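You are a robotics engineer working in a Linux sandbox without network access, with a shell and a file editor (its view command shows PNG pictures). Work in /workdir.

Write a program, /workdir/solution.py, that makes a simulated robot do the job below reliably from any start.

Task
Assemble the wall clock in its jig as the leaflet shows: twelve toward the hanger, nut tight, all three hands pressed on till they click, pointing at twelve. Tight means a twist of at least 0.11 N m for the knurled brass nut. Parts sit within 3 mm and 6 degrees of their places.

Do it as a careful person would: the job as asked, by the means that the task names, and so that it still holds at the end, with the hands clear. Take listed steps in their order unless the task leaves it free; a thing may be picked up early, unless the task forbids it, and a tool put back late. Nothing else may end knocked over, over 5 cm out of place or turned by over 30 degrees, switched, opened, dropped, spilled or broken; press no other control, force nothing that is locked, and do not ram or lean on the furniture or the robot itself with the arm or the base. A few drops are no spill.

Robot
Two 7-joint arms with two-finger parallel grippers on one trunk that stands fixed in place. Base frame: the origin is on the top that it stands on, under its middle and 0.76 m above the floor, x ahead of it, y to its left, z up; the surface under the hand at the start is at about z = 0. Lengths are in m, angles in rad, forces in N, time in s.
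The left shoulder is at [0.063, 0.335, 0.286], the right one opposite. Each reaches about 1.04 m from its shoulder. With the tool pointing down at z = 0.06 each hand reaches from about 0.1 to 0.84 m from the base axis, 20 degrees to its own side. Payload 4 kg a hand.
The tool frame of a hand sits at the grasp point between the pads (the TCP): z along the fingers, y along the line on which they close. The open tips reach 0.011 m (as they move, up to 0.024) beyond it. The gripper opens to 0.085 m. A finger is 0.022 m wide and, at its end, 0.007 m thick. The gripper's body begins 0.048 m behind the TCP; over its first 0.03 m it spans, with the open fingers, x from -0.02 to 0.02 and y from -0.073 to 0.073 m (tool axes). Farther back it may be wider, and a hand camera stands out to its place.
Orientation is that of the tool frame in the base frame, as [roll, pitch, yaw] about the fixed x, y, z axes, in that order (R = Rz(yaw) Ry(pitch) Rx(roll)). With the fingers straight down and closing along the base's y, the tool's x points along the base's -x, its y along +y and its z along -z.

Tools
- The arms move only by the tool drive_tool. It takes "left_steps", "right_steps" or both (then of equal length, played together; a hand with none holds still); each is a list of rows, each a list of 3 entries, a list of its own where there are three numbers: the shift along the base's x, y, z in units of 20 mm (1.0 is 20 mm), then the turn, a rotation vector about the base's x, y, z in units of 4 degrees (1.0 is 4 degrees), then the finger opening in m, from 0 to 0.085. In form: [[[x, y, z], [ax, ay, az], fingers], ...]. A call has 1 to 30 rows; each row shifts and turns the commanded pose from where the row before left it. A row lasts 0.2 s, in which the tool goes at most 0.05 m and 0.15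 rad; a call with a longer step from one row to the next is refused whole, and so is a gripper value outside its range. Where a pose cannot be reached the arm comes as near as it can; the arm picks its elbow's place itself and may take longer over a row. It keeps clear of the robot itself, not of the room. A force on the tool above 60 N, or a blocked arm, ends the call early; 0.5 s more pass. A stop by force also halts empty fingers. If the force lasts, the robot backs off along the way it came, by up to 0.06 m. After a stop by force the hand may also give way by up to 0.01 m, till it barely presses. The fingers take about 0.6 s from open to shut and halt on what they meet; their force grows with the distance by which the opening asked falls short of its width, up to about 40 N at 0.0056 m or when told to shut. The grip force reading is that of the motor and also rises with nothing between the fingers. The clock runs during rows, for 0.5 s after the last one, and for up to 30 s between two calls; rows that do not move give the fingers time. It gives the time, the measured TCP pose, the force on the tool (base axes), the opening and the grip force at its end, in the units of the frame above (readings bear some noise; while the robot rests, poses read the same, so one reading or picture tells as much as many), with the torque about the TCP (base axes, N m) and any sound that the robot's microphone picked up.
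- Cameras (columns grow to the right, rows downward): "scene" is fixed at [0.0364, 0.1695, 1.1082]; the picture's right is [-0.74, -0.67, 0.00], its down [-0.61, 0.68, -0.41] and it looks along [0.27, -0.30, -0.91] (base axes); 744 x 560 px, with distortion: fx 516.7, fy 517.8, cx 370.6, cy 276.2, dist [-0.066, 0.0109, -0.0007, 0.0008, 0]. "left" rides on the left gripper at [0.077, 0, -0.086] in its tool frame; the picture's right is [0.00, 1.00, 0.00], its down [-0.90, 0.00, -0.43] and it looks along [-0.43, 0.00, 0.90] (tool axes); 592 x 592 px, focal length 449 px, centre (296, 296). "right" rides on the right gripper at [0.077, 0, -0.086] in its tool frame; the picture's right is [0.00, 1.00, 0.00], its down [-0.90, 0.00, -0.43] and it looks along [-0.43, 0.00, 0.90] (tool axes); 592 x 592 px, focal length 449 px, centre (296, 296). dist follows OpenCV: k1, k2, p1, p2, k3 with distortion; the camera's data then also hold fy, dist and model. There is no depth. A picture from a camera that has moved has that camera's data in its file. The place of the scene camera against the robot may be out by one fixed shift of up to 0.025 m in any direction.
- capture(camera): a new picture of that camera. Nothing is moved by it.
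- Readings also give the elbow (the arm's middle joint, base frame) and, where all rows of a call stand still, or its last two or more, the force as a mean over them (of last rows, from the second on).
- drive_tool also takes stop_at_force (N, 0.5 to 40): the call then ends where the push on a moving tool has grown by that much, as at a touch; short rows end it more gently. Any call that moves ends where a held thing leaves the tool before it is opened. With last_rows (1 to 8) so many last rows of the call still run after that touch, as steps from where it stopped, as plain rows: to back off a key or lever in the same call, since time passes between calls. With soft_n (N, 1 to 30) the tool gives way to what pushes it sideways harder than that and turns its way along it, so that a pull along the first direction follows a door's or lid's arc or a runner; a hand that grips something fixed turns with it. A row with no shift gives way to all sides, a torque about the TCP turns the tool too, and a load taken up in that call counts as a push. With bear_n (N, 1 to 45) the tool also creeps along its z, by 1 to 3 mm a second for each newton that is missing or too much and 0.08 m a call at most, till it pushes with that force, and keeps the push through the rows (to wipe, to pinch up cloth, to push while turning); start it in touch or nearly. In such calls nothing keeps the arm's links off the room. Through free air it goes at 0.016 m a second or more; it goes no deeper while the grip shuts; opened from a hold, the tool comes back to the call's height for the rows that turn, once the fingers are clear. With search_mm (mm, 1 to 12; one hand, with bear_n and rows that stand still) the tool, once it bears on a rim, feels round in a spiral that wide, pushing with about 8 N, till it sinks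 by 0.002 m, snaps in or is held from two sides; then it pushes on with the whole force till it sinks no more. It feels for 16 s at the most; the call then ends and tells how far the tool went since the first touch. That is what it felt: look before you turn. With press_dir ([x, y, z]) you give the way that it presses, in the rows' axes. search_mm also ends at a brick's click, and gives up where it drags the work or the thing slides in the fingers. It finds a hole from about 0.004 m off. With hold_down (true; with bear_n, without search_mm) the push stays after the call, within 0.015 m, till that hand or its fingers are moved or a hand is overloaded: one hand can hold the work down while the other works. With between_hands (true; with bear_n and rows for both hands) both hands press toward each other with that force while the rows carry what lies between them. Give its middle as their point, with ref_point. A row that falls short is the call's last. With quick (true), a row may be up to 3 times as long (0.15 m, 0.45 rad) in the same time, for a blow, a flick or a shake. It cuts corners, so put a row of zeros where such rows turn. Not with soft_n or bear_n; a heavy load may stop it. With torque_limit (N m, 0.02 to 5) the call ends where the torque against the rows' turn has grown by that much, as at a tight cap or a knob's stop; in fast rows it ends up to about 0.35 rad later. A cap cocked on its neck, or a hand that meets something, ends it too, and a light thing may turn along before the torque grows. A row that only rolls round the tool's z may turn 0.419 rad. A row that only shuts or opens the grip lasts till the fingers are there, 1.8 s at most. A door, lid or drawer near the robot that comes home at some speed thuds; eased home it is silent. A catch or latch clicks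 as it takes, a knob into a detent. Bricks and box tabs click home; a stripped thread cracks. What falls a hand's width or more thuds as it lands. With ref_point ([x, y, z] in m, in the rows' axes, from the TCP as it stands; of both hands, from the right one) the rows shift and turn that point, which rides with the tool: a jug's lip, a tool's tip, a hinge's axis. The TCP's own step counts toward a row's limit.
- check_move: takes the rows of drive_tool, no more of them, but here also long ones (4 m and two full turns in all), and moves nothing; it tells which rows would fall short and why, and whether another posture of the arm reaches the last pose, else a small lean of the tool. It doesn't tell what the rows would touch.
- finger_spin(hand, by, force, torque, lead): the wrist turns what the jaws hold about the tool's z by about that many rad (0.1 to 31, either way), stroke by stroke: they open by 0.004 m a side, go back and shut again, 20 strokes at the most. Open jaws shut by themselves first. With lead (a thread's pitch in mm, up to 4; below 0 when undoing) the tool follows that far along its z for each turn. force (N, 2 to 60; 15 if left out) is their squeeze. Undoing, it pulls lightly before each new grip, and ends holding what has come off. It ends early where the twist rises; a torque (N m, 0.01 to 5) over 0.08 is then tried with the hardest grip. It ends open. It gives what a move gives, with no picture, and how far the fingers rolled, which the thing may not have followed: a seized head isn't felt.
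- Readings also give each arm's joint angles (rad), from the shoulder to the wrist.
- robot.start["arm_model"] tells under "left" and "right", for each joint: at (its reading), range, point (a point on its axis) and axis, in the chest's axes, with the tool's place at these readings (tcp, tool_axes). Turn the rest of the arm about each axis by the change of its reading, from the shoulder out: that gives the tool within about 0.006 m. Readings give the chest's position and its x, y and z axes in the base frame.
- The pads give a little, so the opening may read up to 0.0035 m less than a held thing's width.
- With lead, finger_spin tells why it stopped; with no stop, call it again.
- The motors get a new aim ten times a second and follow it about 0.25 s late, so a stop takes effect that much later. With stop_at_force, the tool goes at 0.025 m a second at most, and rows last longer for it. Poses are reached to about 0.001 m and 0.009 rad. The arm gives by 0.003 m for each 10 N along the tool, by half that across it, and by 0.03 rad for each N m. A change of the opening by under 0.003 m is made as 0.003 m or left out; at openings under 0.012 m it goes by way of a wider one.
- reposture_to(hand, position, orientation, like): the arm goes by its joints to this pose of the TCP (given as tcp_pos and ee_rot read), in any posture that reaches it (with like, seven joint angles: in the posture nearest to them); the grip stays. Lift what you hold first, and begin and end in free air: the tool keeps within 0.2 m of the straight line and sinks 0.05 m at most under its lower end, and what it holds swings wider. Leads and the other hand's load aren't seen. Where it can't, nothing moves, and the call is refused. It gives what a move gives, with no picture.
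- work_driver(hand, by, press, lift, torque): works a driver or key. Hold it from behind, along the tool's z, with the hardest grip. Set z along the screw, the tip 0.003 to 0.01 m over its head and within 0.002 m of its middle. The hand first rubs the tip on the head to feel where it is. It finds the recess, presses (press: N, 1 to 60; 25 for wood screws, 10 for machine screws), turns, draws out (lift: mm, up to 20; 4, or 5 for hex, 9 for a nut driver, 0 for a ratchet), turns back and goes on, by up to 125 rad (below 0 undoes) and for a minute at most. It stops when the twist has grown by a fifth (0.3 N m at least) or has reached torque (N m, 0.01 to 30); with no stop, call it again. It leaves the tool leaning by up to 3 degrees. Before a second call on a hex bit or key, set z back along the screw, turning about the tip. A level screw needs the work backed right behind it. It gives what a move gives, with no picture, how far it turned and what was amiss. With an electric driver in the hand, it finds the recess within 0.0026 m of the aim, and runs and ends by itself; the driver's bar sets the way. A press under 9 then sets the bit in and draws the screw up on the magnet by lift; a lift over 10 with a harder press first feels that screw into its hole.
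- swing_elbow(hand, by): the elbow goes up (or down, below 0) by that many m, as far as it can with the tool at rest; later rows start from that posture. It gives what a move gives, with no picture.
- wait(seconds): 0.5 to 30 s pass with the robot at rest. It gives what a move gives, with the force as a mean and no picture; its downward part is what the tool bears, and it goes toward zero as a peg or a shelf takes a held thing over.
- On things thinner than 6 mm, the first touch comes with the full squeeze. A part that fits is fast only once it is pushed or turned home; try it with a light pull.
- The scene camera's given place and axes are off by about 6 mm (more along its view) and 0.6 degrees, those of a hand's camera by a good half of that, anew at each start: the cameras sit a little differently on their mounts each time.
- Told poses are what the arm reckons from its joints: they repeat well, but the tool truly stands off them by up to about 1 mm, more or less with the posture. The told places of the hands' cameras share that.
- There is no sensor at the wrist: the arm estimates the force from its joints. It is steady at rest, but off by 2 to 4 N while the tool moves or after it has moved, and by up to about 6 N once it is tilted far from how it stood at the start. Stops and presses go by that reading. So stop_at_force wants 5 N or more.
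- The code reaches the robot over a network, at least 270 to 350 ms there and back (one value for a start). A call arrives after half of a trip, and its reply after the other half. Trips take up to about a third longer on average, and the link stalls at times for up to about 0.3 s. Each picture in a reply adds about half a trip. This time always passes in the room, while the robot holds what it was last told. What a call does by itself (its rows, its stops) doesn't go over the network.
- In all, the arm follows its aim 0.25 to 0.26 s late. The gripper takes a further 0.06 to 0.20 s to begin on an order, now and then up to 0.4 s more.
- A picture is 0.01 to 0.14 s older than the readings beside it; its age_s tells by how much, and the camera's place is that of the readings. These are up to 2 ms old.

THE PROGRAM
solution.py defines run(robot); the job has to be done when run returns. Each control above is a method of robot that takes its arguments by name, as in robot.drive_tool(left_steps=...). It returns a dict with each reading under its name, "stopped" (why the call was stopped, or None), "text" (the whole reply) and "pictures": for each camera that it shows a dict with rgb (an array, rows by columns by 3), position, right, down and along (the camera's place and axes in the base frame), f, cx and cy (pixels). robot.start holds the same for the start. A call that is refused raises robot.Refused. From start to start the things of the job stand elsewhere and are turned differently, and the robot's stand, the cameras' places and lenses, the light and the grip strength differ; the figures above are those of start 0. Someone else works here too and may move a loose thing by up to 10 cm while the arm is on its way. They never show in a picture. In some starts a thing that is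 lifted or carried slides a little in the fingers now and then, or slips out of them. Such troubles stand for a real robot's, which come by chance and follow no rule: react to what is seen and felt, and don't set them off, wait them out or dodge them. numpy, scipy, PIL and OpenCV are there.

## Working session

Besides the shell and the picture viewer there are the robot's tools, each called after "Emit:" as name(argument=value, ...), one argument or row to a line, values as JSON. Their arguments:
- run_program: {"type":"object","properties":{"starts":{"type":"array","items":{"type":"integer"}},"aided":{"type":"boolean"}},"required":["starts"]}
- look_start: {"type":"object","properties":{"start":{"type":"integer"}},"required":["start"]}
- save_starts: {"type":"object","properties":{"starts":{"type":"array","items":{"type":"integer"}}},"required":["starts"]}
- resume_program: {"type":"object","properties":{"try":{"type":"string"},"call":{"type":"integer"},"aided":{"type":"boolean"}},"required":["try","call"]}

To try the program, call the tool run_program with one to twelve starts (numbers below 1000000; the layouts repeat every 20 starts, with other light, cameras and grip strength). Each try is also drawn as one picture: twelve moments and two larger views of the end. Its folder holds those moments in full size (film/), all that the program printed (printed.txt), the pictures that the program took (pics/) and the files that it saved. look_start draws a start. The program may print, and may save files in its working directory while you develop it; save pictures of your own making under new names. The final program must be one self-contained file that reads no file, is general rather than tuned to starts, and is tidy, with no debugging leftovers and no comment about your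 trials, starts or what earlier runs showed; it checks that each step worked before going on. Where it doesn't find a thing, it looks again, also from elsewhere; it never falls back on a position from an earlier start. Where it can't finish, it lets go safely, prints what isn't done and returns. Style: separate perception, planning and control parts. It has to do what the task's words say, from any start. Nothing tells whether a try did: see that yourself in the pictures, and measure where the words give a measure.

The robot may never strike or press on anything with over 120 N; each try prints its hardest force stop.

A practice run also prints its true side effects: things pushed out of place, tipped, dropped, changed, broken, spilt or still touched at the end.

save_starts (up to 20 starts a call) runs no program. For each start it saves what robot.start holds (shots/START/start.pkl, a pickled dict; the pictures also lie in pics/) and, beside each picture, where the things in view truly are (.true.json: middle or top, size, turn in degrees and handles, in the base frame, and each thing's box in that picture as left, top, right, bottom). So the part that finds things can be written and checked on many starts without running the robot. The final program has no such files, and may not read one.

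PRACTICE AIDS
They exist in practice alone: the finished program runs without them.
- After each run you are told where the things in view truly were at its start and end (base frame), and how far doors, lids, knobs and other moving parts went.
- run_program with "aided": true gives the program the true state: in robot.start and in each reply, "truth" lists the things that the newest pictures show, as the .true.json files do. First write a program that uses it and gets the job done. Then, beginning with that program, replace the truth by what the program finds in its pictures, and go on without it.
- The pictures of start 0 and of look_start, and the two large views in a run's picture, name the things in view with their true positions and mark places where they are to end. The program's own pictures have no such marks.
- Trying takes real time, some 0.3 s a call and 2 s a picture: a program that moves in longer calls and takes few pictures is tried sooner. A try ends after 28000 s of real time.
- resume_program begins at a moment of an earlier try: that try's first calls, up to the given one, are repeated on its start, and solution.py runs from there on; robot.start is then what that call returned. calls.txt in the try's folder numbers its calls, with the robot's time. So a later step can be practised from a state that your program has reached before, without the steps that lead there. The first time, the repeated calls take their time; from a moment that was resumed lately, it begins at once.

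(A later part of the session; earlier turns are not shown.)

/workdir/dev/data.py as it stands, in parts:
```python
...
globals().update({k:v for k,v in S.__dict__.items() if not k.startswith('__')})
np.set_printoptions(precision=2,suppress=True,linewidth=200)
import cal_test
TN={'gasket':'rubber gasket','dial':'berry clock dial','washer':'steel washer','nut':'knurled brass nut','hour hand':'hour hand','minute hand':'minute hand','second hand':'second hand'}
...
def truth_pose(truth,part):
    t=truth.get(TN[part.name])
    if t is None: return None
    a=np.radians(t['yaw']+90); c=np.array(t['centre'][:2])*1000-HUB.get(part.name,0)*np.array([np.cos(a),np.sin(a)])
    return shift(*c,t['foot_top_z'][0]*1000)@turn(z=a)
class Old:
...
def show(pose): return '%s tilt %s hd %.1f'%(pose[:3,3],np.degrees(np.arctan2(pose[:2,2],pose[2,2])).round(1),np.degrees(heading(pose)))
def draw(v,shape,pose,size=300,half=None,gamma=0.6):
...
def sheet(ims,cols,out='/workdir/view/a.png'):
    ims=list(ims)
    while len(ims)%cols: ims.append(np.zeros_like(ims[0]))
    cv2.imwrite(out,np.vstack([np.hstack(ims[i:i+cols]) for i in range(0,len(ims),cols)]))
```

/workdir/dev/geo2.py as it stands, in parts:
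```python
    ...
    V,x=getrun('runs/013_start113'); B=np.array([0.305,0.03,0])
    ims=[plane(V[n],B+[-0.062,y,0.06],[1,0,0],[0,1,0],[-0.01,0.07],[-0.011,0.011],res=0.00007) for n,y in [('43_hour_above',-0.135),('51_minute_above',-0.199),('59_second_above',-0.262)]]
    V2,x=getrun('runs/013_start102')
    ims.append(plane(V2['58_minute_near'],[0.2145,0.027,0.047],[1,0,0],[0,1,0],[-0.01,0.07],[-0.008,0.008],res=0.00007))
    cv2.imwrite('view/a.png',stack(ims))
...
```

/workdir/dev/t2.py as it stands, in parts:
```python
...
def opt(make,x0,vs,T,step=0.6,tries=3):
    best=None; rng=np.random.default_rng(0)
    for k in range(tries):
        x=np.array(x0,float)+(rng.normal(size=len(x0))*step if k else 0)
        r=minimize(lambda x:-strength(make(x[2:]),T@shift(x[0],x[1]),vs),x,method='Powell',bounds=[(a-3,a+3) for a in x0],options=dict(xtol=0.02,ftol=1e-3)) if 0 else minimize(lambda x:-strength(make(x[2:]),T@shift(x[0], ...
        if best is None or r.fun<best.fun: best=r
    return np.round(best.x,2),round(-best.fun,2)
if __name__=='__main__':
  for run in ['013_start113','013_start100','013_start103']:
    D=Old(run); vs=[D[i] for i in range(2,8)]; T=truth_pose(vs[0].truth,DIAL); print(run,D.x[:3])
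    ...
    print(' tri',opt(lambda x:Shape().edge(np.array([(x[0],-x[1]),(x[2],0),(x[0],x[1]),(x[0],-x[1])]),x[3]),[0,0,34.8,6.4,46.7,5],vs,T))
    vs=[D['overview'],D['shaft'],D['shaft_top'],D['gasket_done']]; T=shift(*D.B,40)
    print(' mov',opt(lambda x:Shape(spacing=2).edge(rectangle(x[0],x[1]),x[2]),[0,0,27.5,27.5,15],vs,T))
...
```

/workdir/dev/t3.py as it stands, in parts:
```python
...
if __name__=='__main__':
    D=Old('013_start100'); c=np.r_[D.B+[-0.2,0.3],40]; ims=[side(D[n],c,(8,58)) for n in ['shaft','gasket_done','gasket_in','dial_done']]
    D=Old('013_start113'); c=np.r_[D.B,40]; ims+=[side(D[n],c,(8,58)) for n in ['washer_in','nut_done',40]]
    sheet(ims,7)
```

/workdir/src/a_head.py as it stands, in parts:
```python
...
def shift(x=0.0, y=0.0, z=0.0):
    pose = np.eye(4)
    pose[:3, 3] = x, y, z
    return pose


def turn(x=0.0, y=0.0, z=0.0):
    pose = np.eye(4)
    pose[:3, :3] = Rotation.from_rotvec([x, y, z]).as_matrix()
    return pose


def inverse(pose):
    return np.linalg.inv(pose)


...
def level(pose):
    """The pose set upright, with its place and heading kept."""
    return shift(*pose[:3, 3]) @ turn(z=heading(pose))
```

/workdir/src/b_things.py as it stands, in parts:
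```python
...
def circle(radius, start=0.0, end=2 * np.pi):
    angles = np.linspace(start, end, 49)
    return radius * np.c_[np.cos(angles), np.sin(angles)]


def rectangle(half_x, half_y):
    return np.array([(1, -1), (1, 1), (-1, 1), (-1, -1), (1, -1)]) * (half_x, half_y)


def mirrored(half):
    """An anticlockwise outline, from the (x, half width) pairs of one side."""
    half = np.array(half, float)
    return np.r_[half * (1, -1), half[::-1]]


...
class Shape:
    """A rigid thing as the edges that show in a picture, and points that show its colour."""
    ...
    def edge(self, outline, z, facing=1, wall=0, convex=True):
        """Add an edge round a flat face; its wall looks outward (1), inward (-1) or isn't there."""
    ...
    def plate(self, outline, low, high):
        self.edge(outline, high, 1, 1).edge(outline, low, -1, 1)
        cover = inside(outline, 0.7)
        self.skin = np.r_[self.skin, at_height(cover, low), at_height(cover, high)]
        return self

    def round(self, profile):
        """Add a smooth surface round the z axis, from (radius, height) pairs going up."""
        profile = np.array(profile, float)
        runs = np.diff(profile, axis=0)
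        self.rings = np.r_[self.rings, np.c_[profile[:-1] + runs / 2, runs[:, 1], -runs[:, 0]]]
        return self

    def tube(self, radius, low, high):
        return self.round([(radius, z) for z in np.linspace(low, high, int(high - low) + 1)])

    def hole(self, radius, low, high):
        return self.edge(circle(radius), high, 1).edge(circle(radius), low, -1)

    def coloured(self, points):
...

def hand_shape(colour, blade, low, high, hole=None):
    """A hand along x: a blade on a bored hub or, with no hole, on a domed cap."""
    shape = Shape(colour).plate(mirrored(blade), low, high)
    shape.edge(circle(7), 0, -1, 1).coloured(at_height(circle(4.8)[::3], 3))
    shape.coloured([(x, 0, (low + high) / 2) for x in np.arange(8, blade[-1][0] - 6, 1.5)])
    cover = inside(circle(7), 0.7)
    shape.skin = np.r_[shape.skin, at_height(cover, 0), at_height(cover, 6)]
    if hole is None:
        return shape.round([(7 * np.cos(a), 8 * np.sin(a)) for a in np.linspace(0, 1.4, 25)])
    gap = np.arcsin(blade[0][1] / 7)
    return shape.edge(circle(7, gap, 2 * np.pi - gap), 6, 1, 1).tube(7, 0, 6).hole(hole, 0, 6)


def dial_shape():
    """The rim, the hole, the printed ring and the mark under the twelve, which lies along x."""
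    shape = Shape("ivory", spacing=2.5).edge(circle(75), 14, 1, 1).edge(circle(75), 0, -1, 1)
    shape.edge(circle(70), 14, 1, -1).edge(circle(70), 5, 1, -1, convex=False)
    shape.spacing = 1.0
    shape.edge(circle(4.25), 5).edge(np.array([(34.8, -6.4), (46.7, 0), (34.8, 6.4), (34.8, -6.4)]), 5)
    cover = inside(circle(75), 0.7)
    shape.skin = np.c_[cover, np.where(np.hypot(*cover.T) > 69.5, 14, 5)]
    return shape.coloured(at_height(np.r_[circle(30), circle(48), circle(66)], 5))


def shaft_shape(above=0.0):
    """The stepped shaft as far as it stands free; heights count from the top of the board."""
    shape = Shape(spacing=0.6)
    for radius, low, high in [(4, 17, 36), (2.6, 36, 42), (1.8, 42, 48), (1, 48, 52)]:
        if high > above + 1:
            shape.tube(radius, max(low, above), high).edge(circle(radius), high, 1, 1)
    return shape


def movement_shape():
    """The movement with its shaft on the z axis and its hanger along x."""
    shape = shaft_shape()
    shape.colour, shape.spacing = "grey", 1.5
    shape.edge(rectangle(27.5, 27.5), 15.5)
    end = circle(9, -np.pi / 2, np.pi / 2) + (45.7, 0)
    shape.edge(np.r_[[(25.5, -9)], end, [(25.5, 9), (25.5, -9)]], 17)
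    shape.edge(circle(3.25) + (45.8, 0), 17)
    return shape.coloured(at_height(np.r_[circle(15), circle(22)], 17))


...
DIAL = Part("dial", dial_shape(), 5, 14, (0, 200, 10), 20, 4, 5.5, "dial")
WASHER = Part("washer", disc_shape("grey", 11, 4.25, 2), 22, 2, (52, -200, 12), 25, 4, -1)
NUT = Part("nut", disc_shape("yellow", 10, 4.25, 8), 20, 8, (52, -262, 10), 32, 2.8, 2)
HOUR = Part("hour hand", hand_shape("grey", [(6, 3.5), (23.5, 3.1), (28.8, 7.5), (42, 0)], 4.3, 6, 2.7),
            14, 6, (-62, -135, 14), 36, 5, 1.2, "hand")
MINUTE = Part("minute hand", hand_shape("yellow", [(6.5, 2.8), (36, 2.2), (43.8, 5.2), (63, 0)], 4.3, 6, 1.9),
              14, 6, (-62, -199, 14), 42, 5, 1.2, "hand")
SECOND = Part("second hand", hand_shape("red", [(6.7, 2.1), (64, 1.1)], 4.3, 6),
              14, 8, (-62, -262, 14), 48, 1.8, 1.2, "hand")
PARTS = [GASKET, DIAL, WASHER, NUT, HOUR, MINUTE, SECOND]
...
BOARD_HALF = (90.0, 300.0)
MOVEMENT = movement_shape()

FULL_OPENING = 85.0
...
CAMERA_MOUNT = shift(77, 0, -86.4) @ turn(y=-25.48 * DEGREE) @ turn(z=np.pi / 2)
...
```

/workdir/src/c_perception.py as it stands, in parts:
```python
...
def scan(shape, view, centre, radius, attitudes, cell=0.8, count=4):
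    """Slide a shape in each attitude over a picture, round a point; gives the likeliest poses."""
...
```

View /workdir/view/a.png

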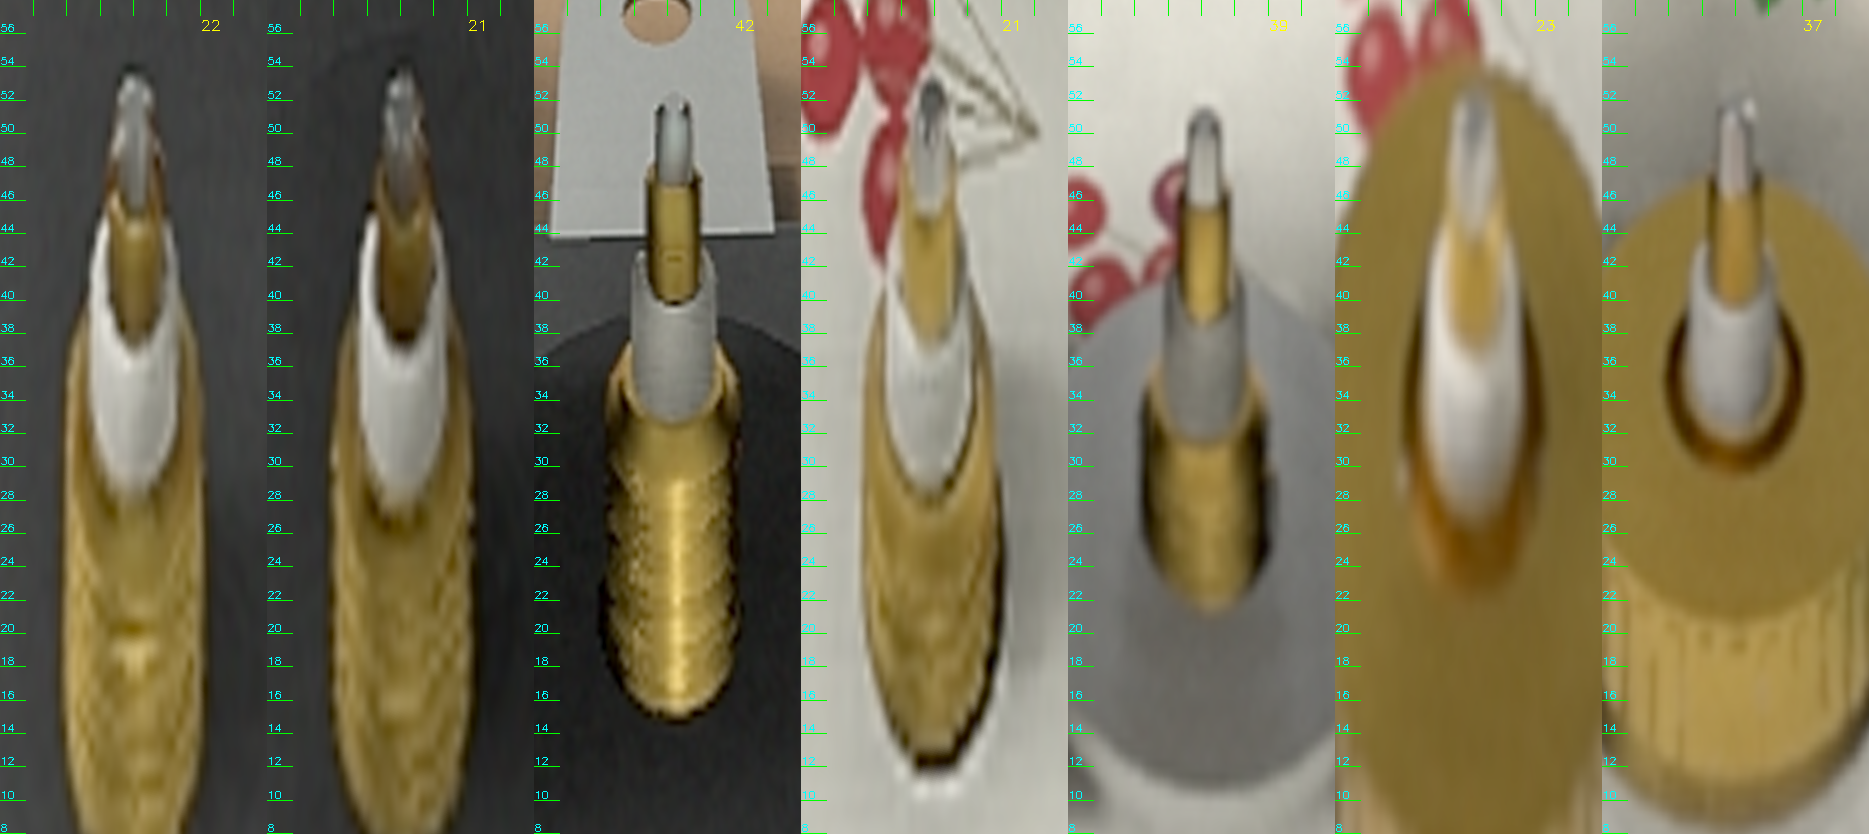

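```bash
cd /workdir; cat > dev/t4.py <<'E'
from t2 import *
for run in ['013_start113','013_start102']:
    D=Old(run); print(run)
    allv=[D[n] for n in ['right','hour_above','hour_near','minute_above','minute_near','nut_above','washer_above','gasket_above']]+([D['second_above'],D['second_near']] if '113' in run else [])
    for p,bl in [(HOUR,[(6, 3.5), (23.5, 3.1), (28.8, 7.5), (42, 0)]),(MINUTE,[(6.5, 2.8), (36, 2.2), (43.8, 5.2), (63, 0)])]:
        T=truth_pose(allv[0].truth,p); vs=[v for v in allv if (t:=truth_pose(v.truth,p)) is not None and np.abs(t-T).max()<1.1]
        print(p.name,len(vs),'hub top',opt(lambda x:Shape().edge(circle(7,.5,2*np.pi-.5),x[1],1,1).edge(circle(x[0]),x[1]).edge(circle(7),x[2],-1,1),[0,0,2,5.5,0],vs,T,tries=2))
        print('   blade',opt(lambda x:Shape().edge(mirrored(bl),x[0],1,1).edge(mirrored(bl),x[1],-1,1),[0,0,5.5,4],vs,T,tries=2))
    T=truth_pose(allv[0].truth,SECOND); vs=[v for v in allv if (t:=truth_pose(v.truth,SECOND)) is not None and np.abs(t-T).max()<1.1]
    print('second blade',opt(lambda x:Shape().edge(mirrored([(7,x[2]),(x[4],x[3])]),x[0],1,1).edge(mirrored([(7,x[2]),(x[4],x[3])]),x[1],-1,1),[0,0,5,3.5,2.1,1.1,64],vs,T,tries=2))
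    print('   dome',opt(lambda x:Shape().edge(circle(x[3]),x[0],-1,1).round([(x[3],x[0])]+[(x[3]*np.cos(a),x[1]+(x[2]-x[1])*np.sin(a)) for a in np.linspace(0,1.4,25)]),[0,0,0,3,8,7],vs,T,tries=3))
    for p in (GASKET,WASHER,NUT):
        T=truth_pose(allv[0].truth,p); k=p.name; vs=[D['right'],D[k+'_above'],D[k+'_near'],D['overview']]
        print(k,opt(lambda x:Shape().edge(circle(x[0]),x[1],1,1).edge(circle(x[0]),x[2],-1,1),[0,0,p.width/2,p.height-.5,-.5],vs,T,tries=2))
E
python dev/t4.py
```

```text
013_start113
hour hand 6 hub top (array([-0.51, -0.26,  2.83,  5.11, -0.23]), np.float64(0.42))
   blade (array([-0.1 , -0.03,  5.05,  5.08]), np.float64(0.51))
minute hand 8 hub top (array([-0.22,  0.19,  1.83,  5.1 , -0.66]), np.float64(0.67))
   blade (array([0.4 , 0.47, 4.6 , 4.77]), np.float64(0.7))
second blade (array([ 0.86, -0.18,  4.46,  3.71,  2.09,  1.12, 62.87]), np.float64(0.8))
   dome (array([-0.6 , -0.33, -0.97,  4.01,  8.39,  6.99]), np.float64(0.73))
gasket (array([ 0.12, -0.31, 15.97,  2.38, -0.53]), np.float64(0.58))
washer (array([ 0.79, -0.23, 11.23,  0.23,  0.21]), np.float64(0.77))
nut (array([ 0.36, -0.24, 10.03,  6.59, -1.27]), np.float64(0.61))
013_start102
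hour hand 6 hub top (array([ 0.07, -0.31,  2.81,  5.38, -0.02]), np.float64(0.45))
   blade (array([ 0.46, -0.35,  4.98,  4.97]), np.float64(0.51))
minute hand 8 hub top (array([-0.31,  0.04,  1.81,  5.28, -0.43]), np.float64(0.67))
   blade (array([0.  , 0.11, 5.22, 5.49]), np.float64(0.75))
second blade (array([ 0.38, -0.34,  5.03,  4.14,  2.11,  1.09, 63.91]), np.float64(0.82))
   dome (array([ 0.31, -0.55, -0.41,  4.17,  7.39,  7.08]), np.float64(0.77))
gasket (array([-0.4 , -0.42, 15.93,  2.76, -0.18]), np.float64(0.64))
washer (array([ 0.09, -0.34, 11.14,  1.26,  1.18]), np.float64(0.79))
nut (array([ 0.12, -0.23,  9.96,  7.24, -0.75]), np.float64(0.59))
```

```bash
cd /workdir; python - <<'E'
import re
s=open('src/b_things.py').read()
s=s.replace('''        return shape.round([(7 * np.cos(a), 8 * np.sin(a)) for a in np.linspace(0, 1.4, 25)])
''','''        dome = [(7 * np.cos(a), 4.5 + 3.8 * np.sin(a)) for a in np.linspace(0, 1.4, 30)]
        return shape.tube(7, 0, 4.5).round(dome)
''')
s=s.replace('''def hand_shape(colour, blade, low, high, hole=None):''','''def hand_shape(colour, blade, hole=None):''')
s=s.replace("plate(mirrored(blade), low, high)","plate(mirrored(blade), 4.5, 5.8)").replace("(x, 0, (low + high) / 2)","(x, 0, 5)")
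s=s.replace(", 4.3, 6, 2.7)",", 2.8)").replace(", 4.3, 6, 1.9)",", 1.8)").replace(", 4.3, 6)",")")
s=s.replace('''edge(circle(75), 14, 1, 1)''','''edge(circle(75), 12.2, 1, 1)''').replace("edge(circle(70), 14, 1, -1)","edge(circle(69.9), 12.2, 1, -1)").replace("edge(circle(70), 5, 1, -1","edge(circle(69.9), 5, 1, -1")
s=s.replace('''    for radius, low, high in [(4, 17, 36), (2.6, 36, 42), (1.8, 42, 48), (1, 48, 52)]:
        if high > above + 1:
            shape.tube(radius, max(low, above), high).edge(circle(radius), high, 1, 1)
''','''    for radius, low, high in [(4, 17, 33), (2.55, 36, 41), (1.7, 42, 47), (0.95, 48, 51)]:
        if high > above + 1:
            shape.tube(radius, max(low, above), high).edge(circle(radius), max(low, above), 1, 1, convex=False)
''')
s=s.replace('''def movement_shape():
    """The movement with its shaft on the z axis and its hanger along x."""
    shape = shaft_shape()
    shape.colour, shape.spacing = "grey", 1.5
    shape.edge(rectangle(27.5, 27.5), 15.5)
''','''def movement_shape(body):
    """The movement's shaft on the z axis and its hanger along x, with or without its body."""
    shape = shaft_shape()
    shape.colour, shape.spacing = "grey", 1.5
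    if body:
        shape.edge(rectangle(28, 28), 14)
''').replace("MOVEMENT = movement_shape()\n","")
open('src/b_things.py','w').write(s)
E
cat > dev/t5.py <<'E'
from data import *
import time
ims=[]
for run in ['013_start113','013_start102','013_start100','013_start103']:
    D=Old(run); print(run)
    for p in PARTS:
        k=p.name.split()[0]
        try: vs=[D['right'],D[k+'_above'],D[k+'_near']] if p is not DIAL else [D[2],D[3],D[5]]; g=D[k+'_grip']; 
        except StopIteration: continue
        T=truth_pose(vs[0].truth,p)
        r=fit(p.shape,T@shift(1,-1,1),vs,(5,5,1,3,10)); H=inverse(g.tool)@r.pose; H[1,3]=0 if p is not DIAL else H[1,3]
        s=''
        for n in ['_grip','_lift','_over','_in']:
            try: v=D[k+n]
            except StopIteration: continue
            if v.opening<3: continue
            q=fit(p.shape,v.tool@H,[v],(1.5,1,0.5,5,5)); h=inverse(v.tool@H)@q.pose
            s+=' |%s %.2f'%(show(h).replace('tilt ','').replace('hd ',''),q.score)
            if n=='_over' and run in('013_start113','013_start102'): ims.append(draw(v,p.shape,q.pose))
        print('%-7s'%k,(inverse(T)@r.pose)[:3,3].round(1),s)
    vs=[D['shaft'],D['shaft_top']]; T=shift(*D.B,40); M=movement_shape(False)
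    r=fit(M,T@shift(1,1),vs,(5,5,.5,.1,10)); print('mov',show(inverse(T)@r.pose),r.score); ims+=[draw(vs[0],M,r.pose)]
    for n,a in [('gasket_done',20),('dial_done',25),('washer_done',27),('nut_done',35)]:
        try: v=D[n]
        except StopIteration: continue
        M=shaft_shape(a); q=fit(M,r.pose,[v],(1,1,.2,.1,1),1.0); print('   ',n,(inverse(T)@q.pose)[:3,3],'%.2f'%q.score)
        if run=='013_start113': ims.append(draw(v,M,q.pose))
sheet(ims,6)
E
sed -i 's/precision=2,suppress=True,linewidth=200)/precision=2,suppress=True,linewidth=250)/; s/^import cal_test/import cal_test\nnp.set_printoptions(precision=1,suppress=True,linewidth=250)/' dev/data.py; python dev/t5.py
```

```text
013_start113
gasket  [-0.1 -0.3 -0.3]  |[ 0.1 -0.3 -0.1] [-0.4 -1.9] 0.0 0.53 |[ 0.2 -0.2 -0.3] [-0.1 -1.7] 0.0 0.64 |[ 0.  -0.2 -0.2] [-0.2 -1.8] -0.0 0.56 |[ 0.1 -0.2 -0.1] [-1.  -1.3] 0.0 0.42
dial    [-0.   0.1 -0. ]  |[-0.1 -0.2  0.3] [ 0.4 -0.7] -0.6 0.53 |[-0.  -0.3 -0.1] [ 0.3 -0.1] -1.0 0.55 |[ 0.  -0.3 -0.2] [ 0.3 -0.1] 0.2 0.56 |[0.1 0.  0.2] [ 0.6 -1.2] -0.5 0.50
washer  [ 0.3 -0.2 -0.1]  |[ 0.1 -0.3 -0.1] [ 1.6 -1.4] 0.1 0.55 |[ 0.1 -0.3 -0.2] [ 2.7 -1.3] 0.1 0.54 |[-0.1 -0.3 -0.1] [ 2.9 -2.1] 0.2 0.45 |[ 0.1 -0.2 -0.1] [ 2.8 -0.6] -0.0 0.32
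nut     [-0.1 -0.2 -0.6]  |[ 0.4 -0.3 -0.1] [0.2 0. ] 0.0 0.65 |[ 0.5 -0.3 -0.3] [ 0.5 -0.1] 0.0 0.64 |[ 0.3 -0.2 -0.2] [ 1.1 -0.7] 0.1 0.46 |[ 0.2 -0.2 -0. ] [ 1.5 -0.4] 0.0 0.62
hour    [-0.6 -0.3 -0.4]  |[ 0.1 -0.4 -0.1] [0.4 0.3] 1.2 0.52 |[ 0.1 -0.3 -0.2] [0.1 0.1] 1.1 0.56 |[-0.  -0.1 -0.2] [ 0.3 -0.9] 0.8 0.41 |[-0.  -0.2 -0.1] [ 0.5 -0.8] 1.1 0.49
minute  [ 0.1  0.3 -1.2]  |[ 0.5 -0.2 -0.1] [ 0.7 -0.3] 0.4 0.67 |[ 0.4 -0.2 -0.2] [0.5 0.4] 0.3 0.60 |[ 0.4 -0.3 -0.1] [1.3 0.8] 0.4 0.53 |[ 0.4 -0.2 -0.1] [0.4 0.1] 0.4 0.58
second  [-0.5 -0.3 -1.1]  |[ 0.2 -0.4  0. ] [ 1.  -0.2] 0.1 0.78 |[ 0.  -0.4 -0.1] [1.8 0.2] 0.1 0.72 |[-0.1 -0.3 -0. ] [ 4.3 -0.3] 0.2 0.59 |[-0.5 -0.2 -0. ] [ 1.4 -1.8] 0.1 0.62
mov [-0.1 -0.1  0. ] tilt [-0. -0.] hd -0.0 0.7141969366165998
    gasket_done [-0.2 -0.1  0. ] 0.57
    dial_done [-0.6 -0.   0. ] 0.45
    washer_done [-0.3  0.2  0. ] 0.50
    nut_done [-0.6 -0.3  0. ] 0.48
013_start102
gasket  [-0.3 -0.4 -0.3]  |[ 0.4 -0.1 -0. ] [-0.5 -1.3] 0.1 0.57 |[ 0.6 -0.1 -0.3] [-0.3 -0.9] 0.1 0.64 |[ 0.4 -0.1 -0.1] [-0.5 -0.9] 0.1 0.55 |[ 0.4 -0.1 -0. ] [-1.  -0.8] 0.1 0.39
dial    [-0.3  0.   0.2]  |[-0.3 -0.8  0.2] [ 0.2 -0.4] 0.4 0.52 |[-0.4 -1.  -1.3] [0.3 1. ] 0.1 0.55 |[-0.4 -1.  -1.4] [0.3 0.9] 0.1 0.54 |[-0.3 -0.5  0.3] [ 0.6 -1.3] 0.6 0.48
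washer  [-0.1 -0.3  0.2]  |[ 0.7 -0.2 -0. ] [ 1.7 -1.8] 0.1 0.55 |[ 0.7 -0.2 -0.1] [ 2.7 -1.6] 0.1 0.51 |[-0.  -0.2 -0.1] [-2.2 -2. ] 0.0 0.50 |[ 0.4 -0.2  0. ] [ 1.  -1.6] 0.0 0.30
nut     [-0.1 -0.2 -0.4]  |[ 0.2 -0.2 -0. ] [ 0.5 -0.5] 0.0 0.68 |[ 0.3 -0.2 -0.3] [ 0.9 -0.5] 0.0 0.65 |[ 0.3 -0.2 -0.1] [ 0.5 -0.5] 0.1 0.49 |[-0.  -0.2  0.1] [ 1.3 -0.3] 0.1 0.61
hour    [ 0.1 -0.3 -0.4]  |[ 0.1 -0.3 -0.2] [0.4 0.4] 0.0 0.54 |[ 0.1 -0.2 -0.3] [0.2 0.1] -0.1 0.58 |[ 0.1 -0.1 -0.2] [ 0.3 -0.6] -0.2 0.46 |[ 0.  -0.1 -0.1] [ 0.6 -1.2] -0.2 0.42
minute  [-0.3  0.1 -0.7]  |[ 0.6 -0.2 -0.1] [ 0.7 -0. ] 0.4 0.67 |[ 0.6 -0.2 -0.2] [0.5 0. ] 0.4 0.61
mov [-0.3 -0.1  0.2] tilt [-0. -0.] hd 0.1 0.7183621483607684
    gasket_done [-0.5 -0.1  0.2] 0.58
    dial_done [-0.7 -0.3  0.2] 0.47
    washer_done [0.  0.2 0.2] 0.52
    nut_done [-0.7 -0.2  0.2] 0.48
013_start100
gasket  [-0.3  0.2 -0.1]  |[ 0.2 -0.1  0.1] [-0.5  1.4] -0.2 0.56 |[ 0.3 -0.1 -0.1] [-0.4  1.5] -0.3 0.63 |[ 0.2 -0.1  0.1] [-0.3  1.4] -0.1 0.55 |[ 0.2 -0.1  0.1] [-0.8  1.4] -0.1 0.41
dial    [-0.   0.6  0.3]  |[-0.2 -0.5  0.1] [ 0.4 -0. ] 0.3 0.49 |[-0.2 -0.6 -0.6] [0.4 0.5] 0.2 0.52 |[-0.2 -0.6 -0.6] [0.4 0.6] 0.5 0.53 |[-0.2 -0.4  0.6] [ 0.5 -0.8] 0.1 0.49
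washer  [ 0.1  0.3 -0.2]  |[-0.1 -0.1 -0.2] [-0.5  1.3] 0.0 0.59 |[ 0.4 -0.1 -0.2] [4.6 1.2] -0.1 0.53
mov [-0.4  0.3  0.2] tilt [-0. -0.] hd -0.1 0.733440278885495
    gasket_done [-0.5  0.2  0.2] 0.59
    dial_done [-0.4  0.7  0.2] 0.43
013_start103
gasket  [-0.3  0.4 -0.9]  |[ 0.1  0.  -0. ] [-0.5  1.1] 0.1 0.53 |[ 0.2  0.1 -0.1] [-0.1  1.3] -0.2 0.61 |[ 0.1  0.1 -0. ] [-0.5  1.2] -0.1 0.52 |[0.1 0.1 0. ] [-0.9  0.8] 0.2 0.37
dial    [-0.1  0.6 -0.5]  |[ 0.2 -0.4  0.1] [ 0.1 -0.3] 0.6 0.49 |[ 0.2 -0.5 -0.8] [0.1 0.4] -0.1 0.52 |[ 0.2 -0.6 -0.8] [0.  0.4] -0.8 0.52 |[ 0.2 -0.3  0.6] [ 0.1 -1.1] 0.3 0.49
washer  [-0.5  0.2 -0.2]  |[-0.4  0.2 -0.2] [ 1.9 -2.2] 0.0 0.47 |[-1.   0.3 -0.2] [-2.7 -1.6] 0.1 0.55 |[-1.1  0.2 -0.2] [-2.7 -2. ] -0.1 0.48 |[-0.4  0.3 -0.2] [ 2.  -0.2] 0.0 0.32
nut     [-0.8  0.3 -0.4]  |[ 0.2  0.1 -0.2] [0.9 0.6] -0.1 0.59 |[ 0.3  0.1 -0.4] [1.3 1.4] -0.1 0.59
mov [-0.6  0.4 -0.3] tilt [ 0. -0.] hd -0.2 0.703817695116423
    gasket_done [-0.6  0.5 -0.3] 0.57
    dial_done [-0.7  0.6 -0.3] 0.42
    washer_done [-0.8  0.2 -0.3] 0.51
```

View /workdir/view/a.png

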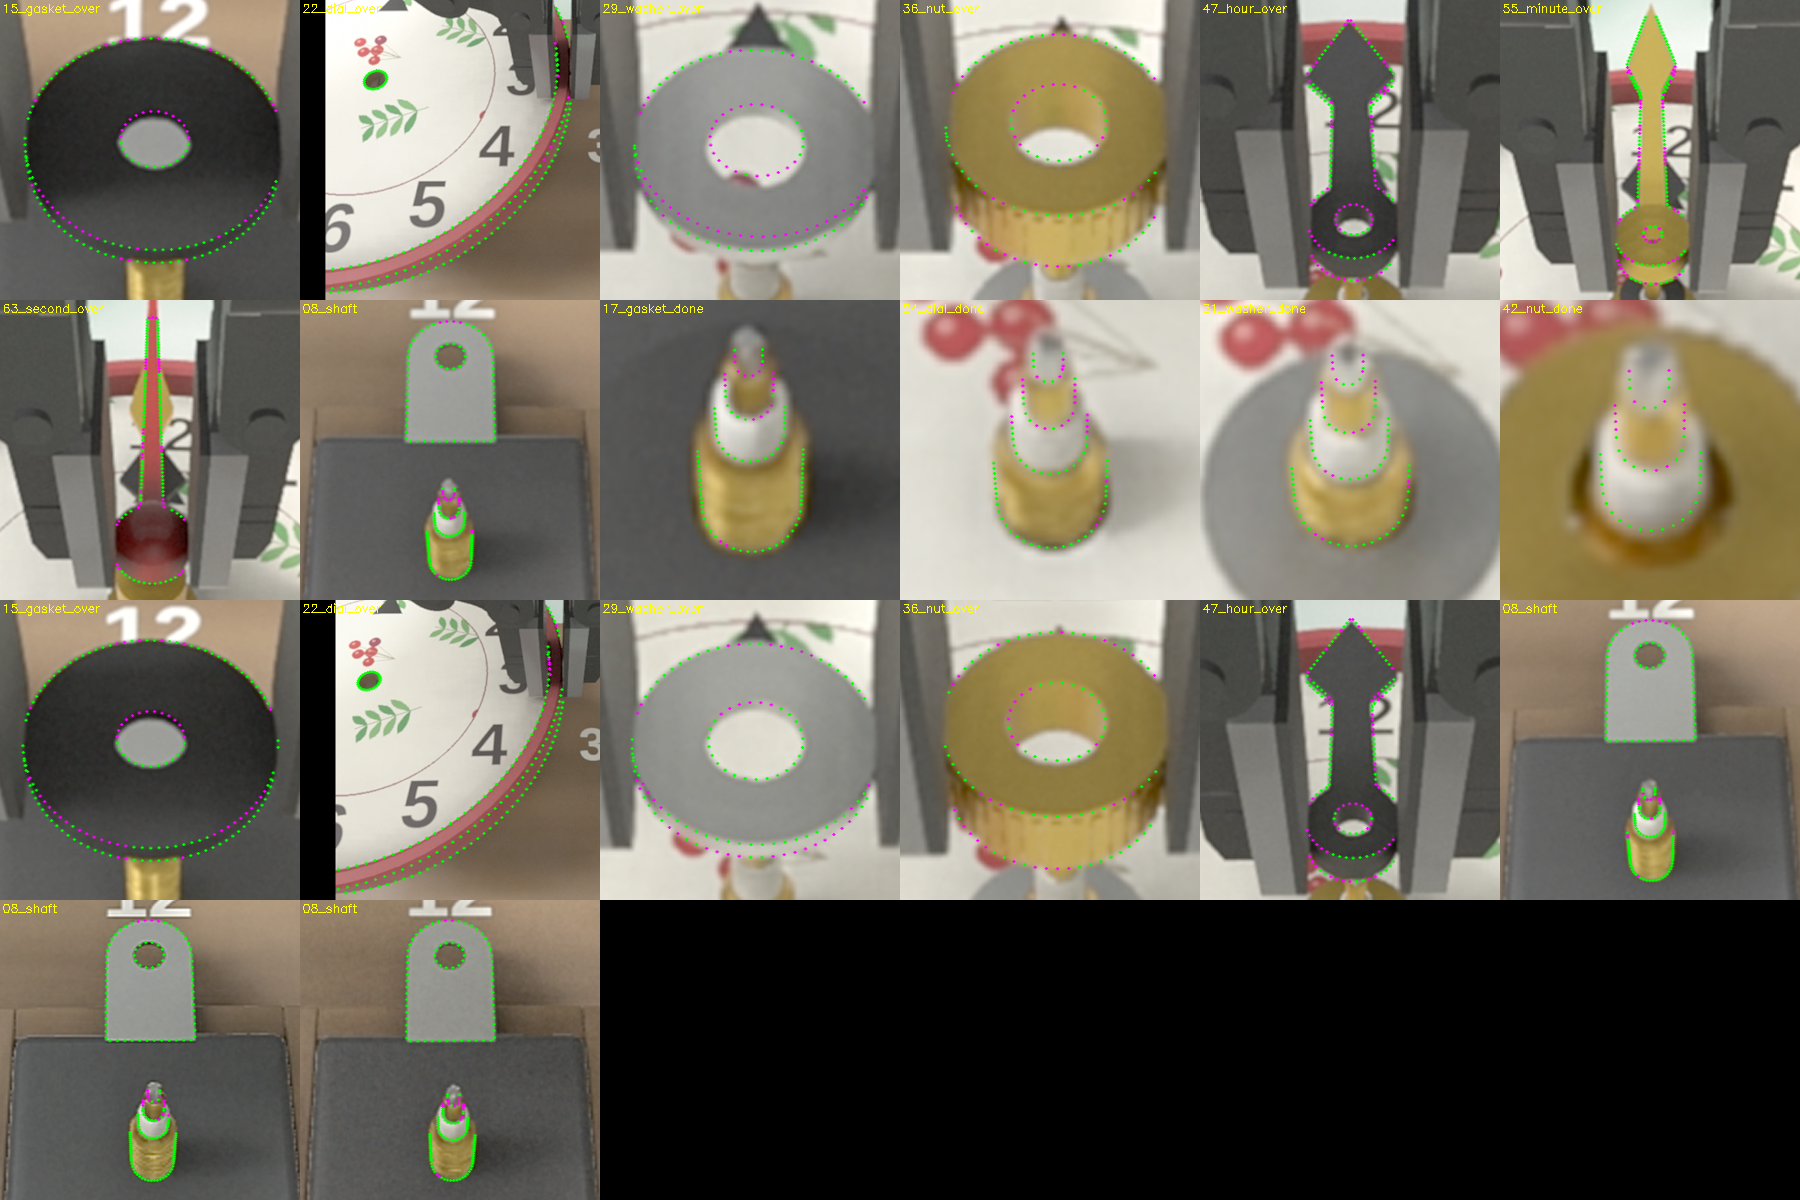

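```bash
cd /workdir; cat > dev/t4.py <<'E'
from t2 import *
np.set_printoptions(precision=2)
for run in ['013_start113','013_start102','013_start100']:
    D=Old(run); vs=[D['washer_lift']]
    T=truth_pose(D['right'].truth,WASHER); T=vs[0].tool@inverse(D['washer_grip'].tool)@fit(WASHER.shape,T,[D['right'],D['washer_near']],(5,5,1,3,10)).pose; T=level(T)
    print(opt(lambda x:Shape().edge(circle(x[0]),x[1],1,1).edge(circle(x[0]),x[2],-1,1).edge(circle(x[3]),x[1],1,-1).edge(circle(x[3]),x[2],-1,-1),[0,0,11,1.5,0,4.25],vs,T,step=.3,tries=5))
E
python dev/t4.py
python - <<'E'
s=open('/workdir/src/b_things.py').read()
s=s.replace('''        return self.edge(circle(radius), high, 1).edge(circle(radius), low, -1)
''','''        wall = -1 if high - low < radius else 0
        return self.edge(circle(radius), high, 1, wall).edge(circle(radius), low, -1, wall)
''')
open('/workdir/src/b_things.py','w').write(s)
E
cat > dev/t6.py <<'E'
from data import *
import time
ims=[]
def go(shape,v,c,rad,att,cell=0.8,count=4,vs=None):
    t=time.time(); hits=scan(shape,v,np.array(c,float),rad,att,cell,count); t1=time.time()-t
    R=[fit(shape,h,vs or [v],(5,5,3,8,10),3*cell) for h in hits]
    print(v.name,'%.1fs'%t1,' | '.join('%s %.2f'%(show(r.pose),r.score) for r in R))
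    r=max(R,key=lambda r:r.score); ims.append(draw(v,shape,r.pose))
yaws=lambda n:[turn(z=a) for a in np.arange(n)*2*np.pi/n]
for run in ['013_start113','013_start102','013_start100']:
    D=Old(run); D.cam.mount=CAMERA_MOUNT; print(run,D.B)
    go(movement_shape(True),D['overview'],(280,80,40),130,yaws(48),1.0,3)
    go(DIAL.shape,D['left'],(*(D.B+(0,200)),50),100,yaws(48),1.2,3)
D=Old('013_start100'); go(WASHER.shape,D['washer_lost'],(*(D.B+(0,-100)),41),100,yaws(1))
D=Old('013_start103'); go(NUT.shape,D['nut_lost'],(*(D.B+(0,-50)),41),100,yaws(1))
D=Old('013_start102'); att=[y@turn(x=r) for y in yaws(48) for r in (0,np.pi/2,-np.pi/2,np.pi)]
go(MINUTE.shape,D['minute_lost'],(*(D.B+(0,-100)),45),100,att,count=8,vs=[D['minute_lost'],D[57]])
D=Old('013_start113')
for p in PARTS:
    if p is DIAL: continue
    go(p.shape,D['right'],(*(D.B+(0,-190)),52),100,yaws(48 if p.kind=='hand' else 1),count=3)
    go(p.shape,D['dial_done'],(*(D.B+(0,0)),65),70,yaws(48 if p.kind=='hand' else 1),count=2)
sheet(ims,7)
E
python dev/t6.py
```

```text
(array([-0.05, -0.19, 11.02,  1.2 ,  1.09,  3.6 ]), np.float64(0.63))
(array([ 1.  ,  0.05, 11.11,  0.75,  0.61,  4.62]), np.float64(0.59))
(array([ 0.88, -0.29, 11.18,  0.48,  0.45,  4.51]), np.float64(0.63))
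013_start113 [305.  30.]
00_overview 1.0s [307.5  34.1  40.7] tilt [0.3 0. ] hd -0.0 0.70 | [307.6  34.1  40.7] tilt [-0.2 -0.1] hd -179.8 0.52 | [307.6  34.1  40.7] tilt [-0.2 -0.1] hd 90.2 0.51
01_left 0.7s [310.2 233.9  44. ] tilt [-0.7 -0.3] hd 35.0 0.78 | [310.2 233.9  44. ] tilt [-0.7 -0.3] hd 34.9 0.79 | [310.2 233.9  44. ] tilt [-0.7 -0.3] hd 156.4 0.77
013_start102 [255. 130.]
00_overview 0.9s [256.4 130.8  42.4] tilt [-3.8  3.8] hd -1.5 0.58 | [255.7 131.4  38.9] tilt [-0.7  5.8] hd 90.2 0.41 | [255.6 131.3  39.4] tilt [-0.3  6.1] hd -179.8 0.43
01_left 0.8s [256.1 330.4  50. ] tilt [-2.3  5. ] hd 37.3 0.66 | [256.1 330.4  50.1] tilt [-2.2  5. ] hd 161.5 0.65 | [255.8 331.3  54.6] tilt [-0.7  0.1] hd -28.3 0.77
013_start100 [305.  80.]
00_overview 1.0s [300.6  78.1  45.4] tilt [5.  0.9] hd 0.1 0.67 | [299.8  78.4  46.2] tilt [-2.2 -0.2] hd 90.3 0.50 | [299.7  78.3  46.2] tilt [-1.9 -0.1] hd -179.7 0.53
01_left 0.7s [301.5 277.5  53.5] tilt [-0.1  0.1] hd 35.0 0.78 | [301.5 277.5  53.6] tilt [-0.1  0.2] hd -27.9 0.75 | [301.5 277.5  53.6] tilt [-0.1  0.1] hd 164.1 0.75
30_washer_lost 0.1s [336.2 -40.7  40.1] tilt [ 2.  -0.7] hd 0.0 0.69 | [312.9  27.4  40.9] tilt [-1.  -0.9] hd 0.0 0.20
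37_nut_lost 0.1s [270.8  -2.1  40.5] tilt [0.2 2.4] hd -0.0 0.38 | [272.6  -8.   40.6] tilt [-2.9  2.4] hd 0.1 0.13
56_minute_lost 3.9s [213.5  23.8  47.5] tilt [115.  91.] hd -2.2 0.58 | [217.5  23.6  47. ] tilt [70.7 89.3] hd -2.1 0.45 | [212.9  33.3  42.7] tilt [-124.   -90.8] hd -1.2 0.45 | [168.5 -56.9  37.8] tilt [-79.9  -0.1] hd 90.3 0.13 | [273.   21.5  44. ] tilt [74.2 89.4] hd 177.8 0.37 | [168.4 -63.6  38.1] tilt [-82.3  -0.2] hd 90.2 0.13 | [168.6 -16.9  38.3] tilt [-79.6   0.6] hd -90.5 0.13 | [168.6   4.8  38.3] tilt [-80.    1.1] hd -90.7 0.13
10_right 0.1s [ 357.9 -104.6   50.9] tilt [1.  4.4] hd -0.0 0.53 | [ 352.9 -106.9   56.6] tilt [-15.6  -6.9] hd -1.1 0.51
24_dial_done 0.0s [279.6  78.5  66. ] tilt [-5.7 -8.8] hd -0.6 0.17 | [251.3  39.3  67.1] tilt [-0.1 -0.2] hd 0.2 0.13
10_right 0.1s [ 357.4 -170.1   51.7] tilt [-0.  -0.8] hd -0.0 0.70 | [ 361.  -102.3   52.7] tilt [-3.8 -2.4] hd -0.1 0.14
24_dial_done 0.0s [280.   79.7  63.9] tilt [-6.  -1.4] hd -0.1 0.28 | [308.   86.3  64.8] tilt [-1.7 -0.9] hd 0.0 0.21
10_right 0.1s [ 359.1 -233.3   52.7] tilt [ 3.  -0.8] hd 0.0 0.27 | [ 354.7 -170.1   53.2] tilt [-7.7  1.6] hd 0.1 0.17
24_dial_done 0.0s [278.7  79.1  65.6] tilt [-5.3 -1.6] hd -0.1 0.05 | [303.9  85.3  65.2] tilt [-0.1  3. ] hd 0.0 0.05
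10_right 0.7s [ 243.5 -104.1   52.5] tilt [-2.  -6.4] hd -0.8 0.51 | [ 243.6 -103.9   52.2] tilt [-2.6 -7. ] hd -1.0 0.51 | [ 243.4 -104.2   52.6] tilt [-1.5 -5.7] hd -0.6 0.50
24_dial_done 0.3s [303.8  88.9  63.1] tilt [4.5 7.2] hd -177.0 0.25 | [304.2  88.7  64. ] tilt [-4.2  3.1] hd -0.5 0.24
10_right 0.8s [ 243.2 -168.5   53.3] tilt [-1.6  0.8] hd -0.1 0.81 | [ 243.2 -168.5   53.2] tilt [-1.7  0.7] hd -0.0 0.81 | [ 291.9 -168.7   52.3] tilt [-0.4 -0.3] hd 179.5 0.27
24_dial_done 0.6s [277.   97.2  65.5] tilt [0.3 0.2] hd -2.9 0.08 | [255.8  93.   64. ] tilt [5.3 3.7] hd 10.3 0.05
10_right 0.9s [ 243.2 -232.7   52. ] tilt [-1.2  5.7] hd 0.3 0.82 | [ 247.7 -232.3   52. ] tilt [-0.5  2.5] hd 0.0 0.66 | [ 310.6 -232.7   52. ] tilt [0.5 1.1] hd 179.1 0.60
24_dial_done 0.4s [343.   96.1  65.1] tilt [-0.6  1.5] hd 173.1 0.22 | [352.3  96.   64.3] tilt [-1.   7.1] hd 172.9 0.24
```

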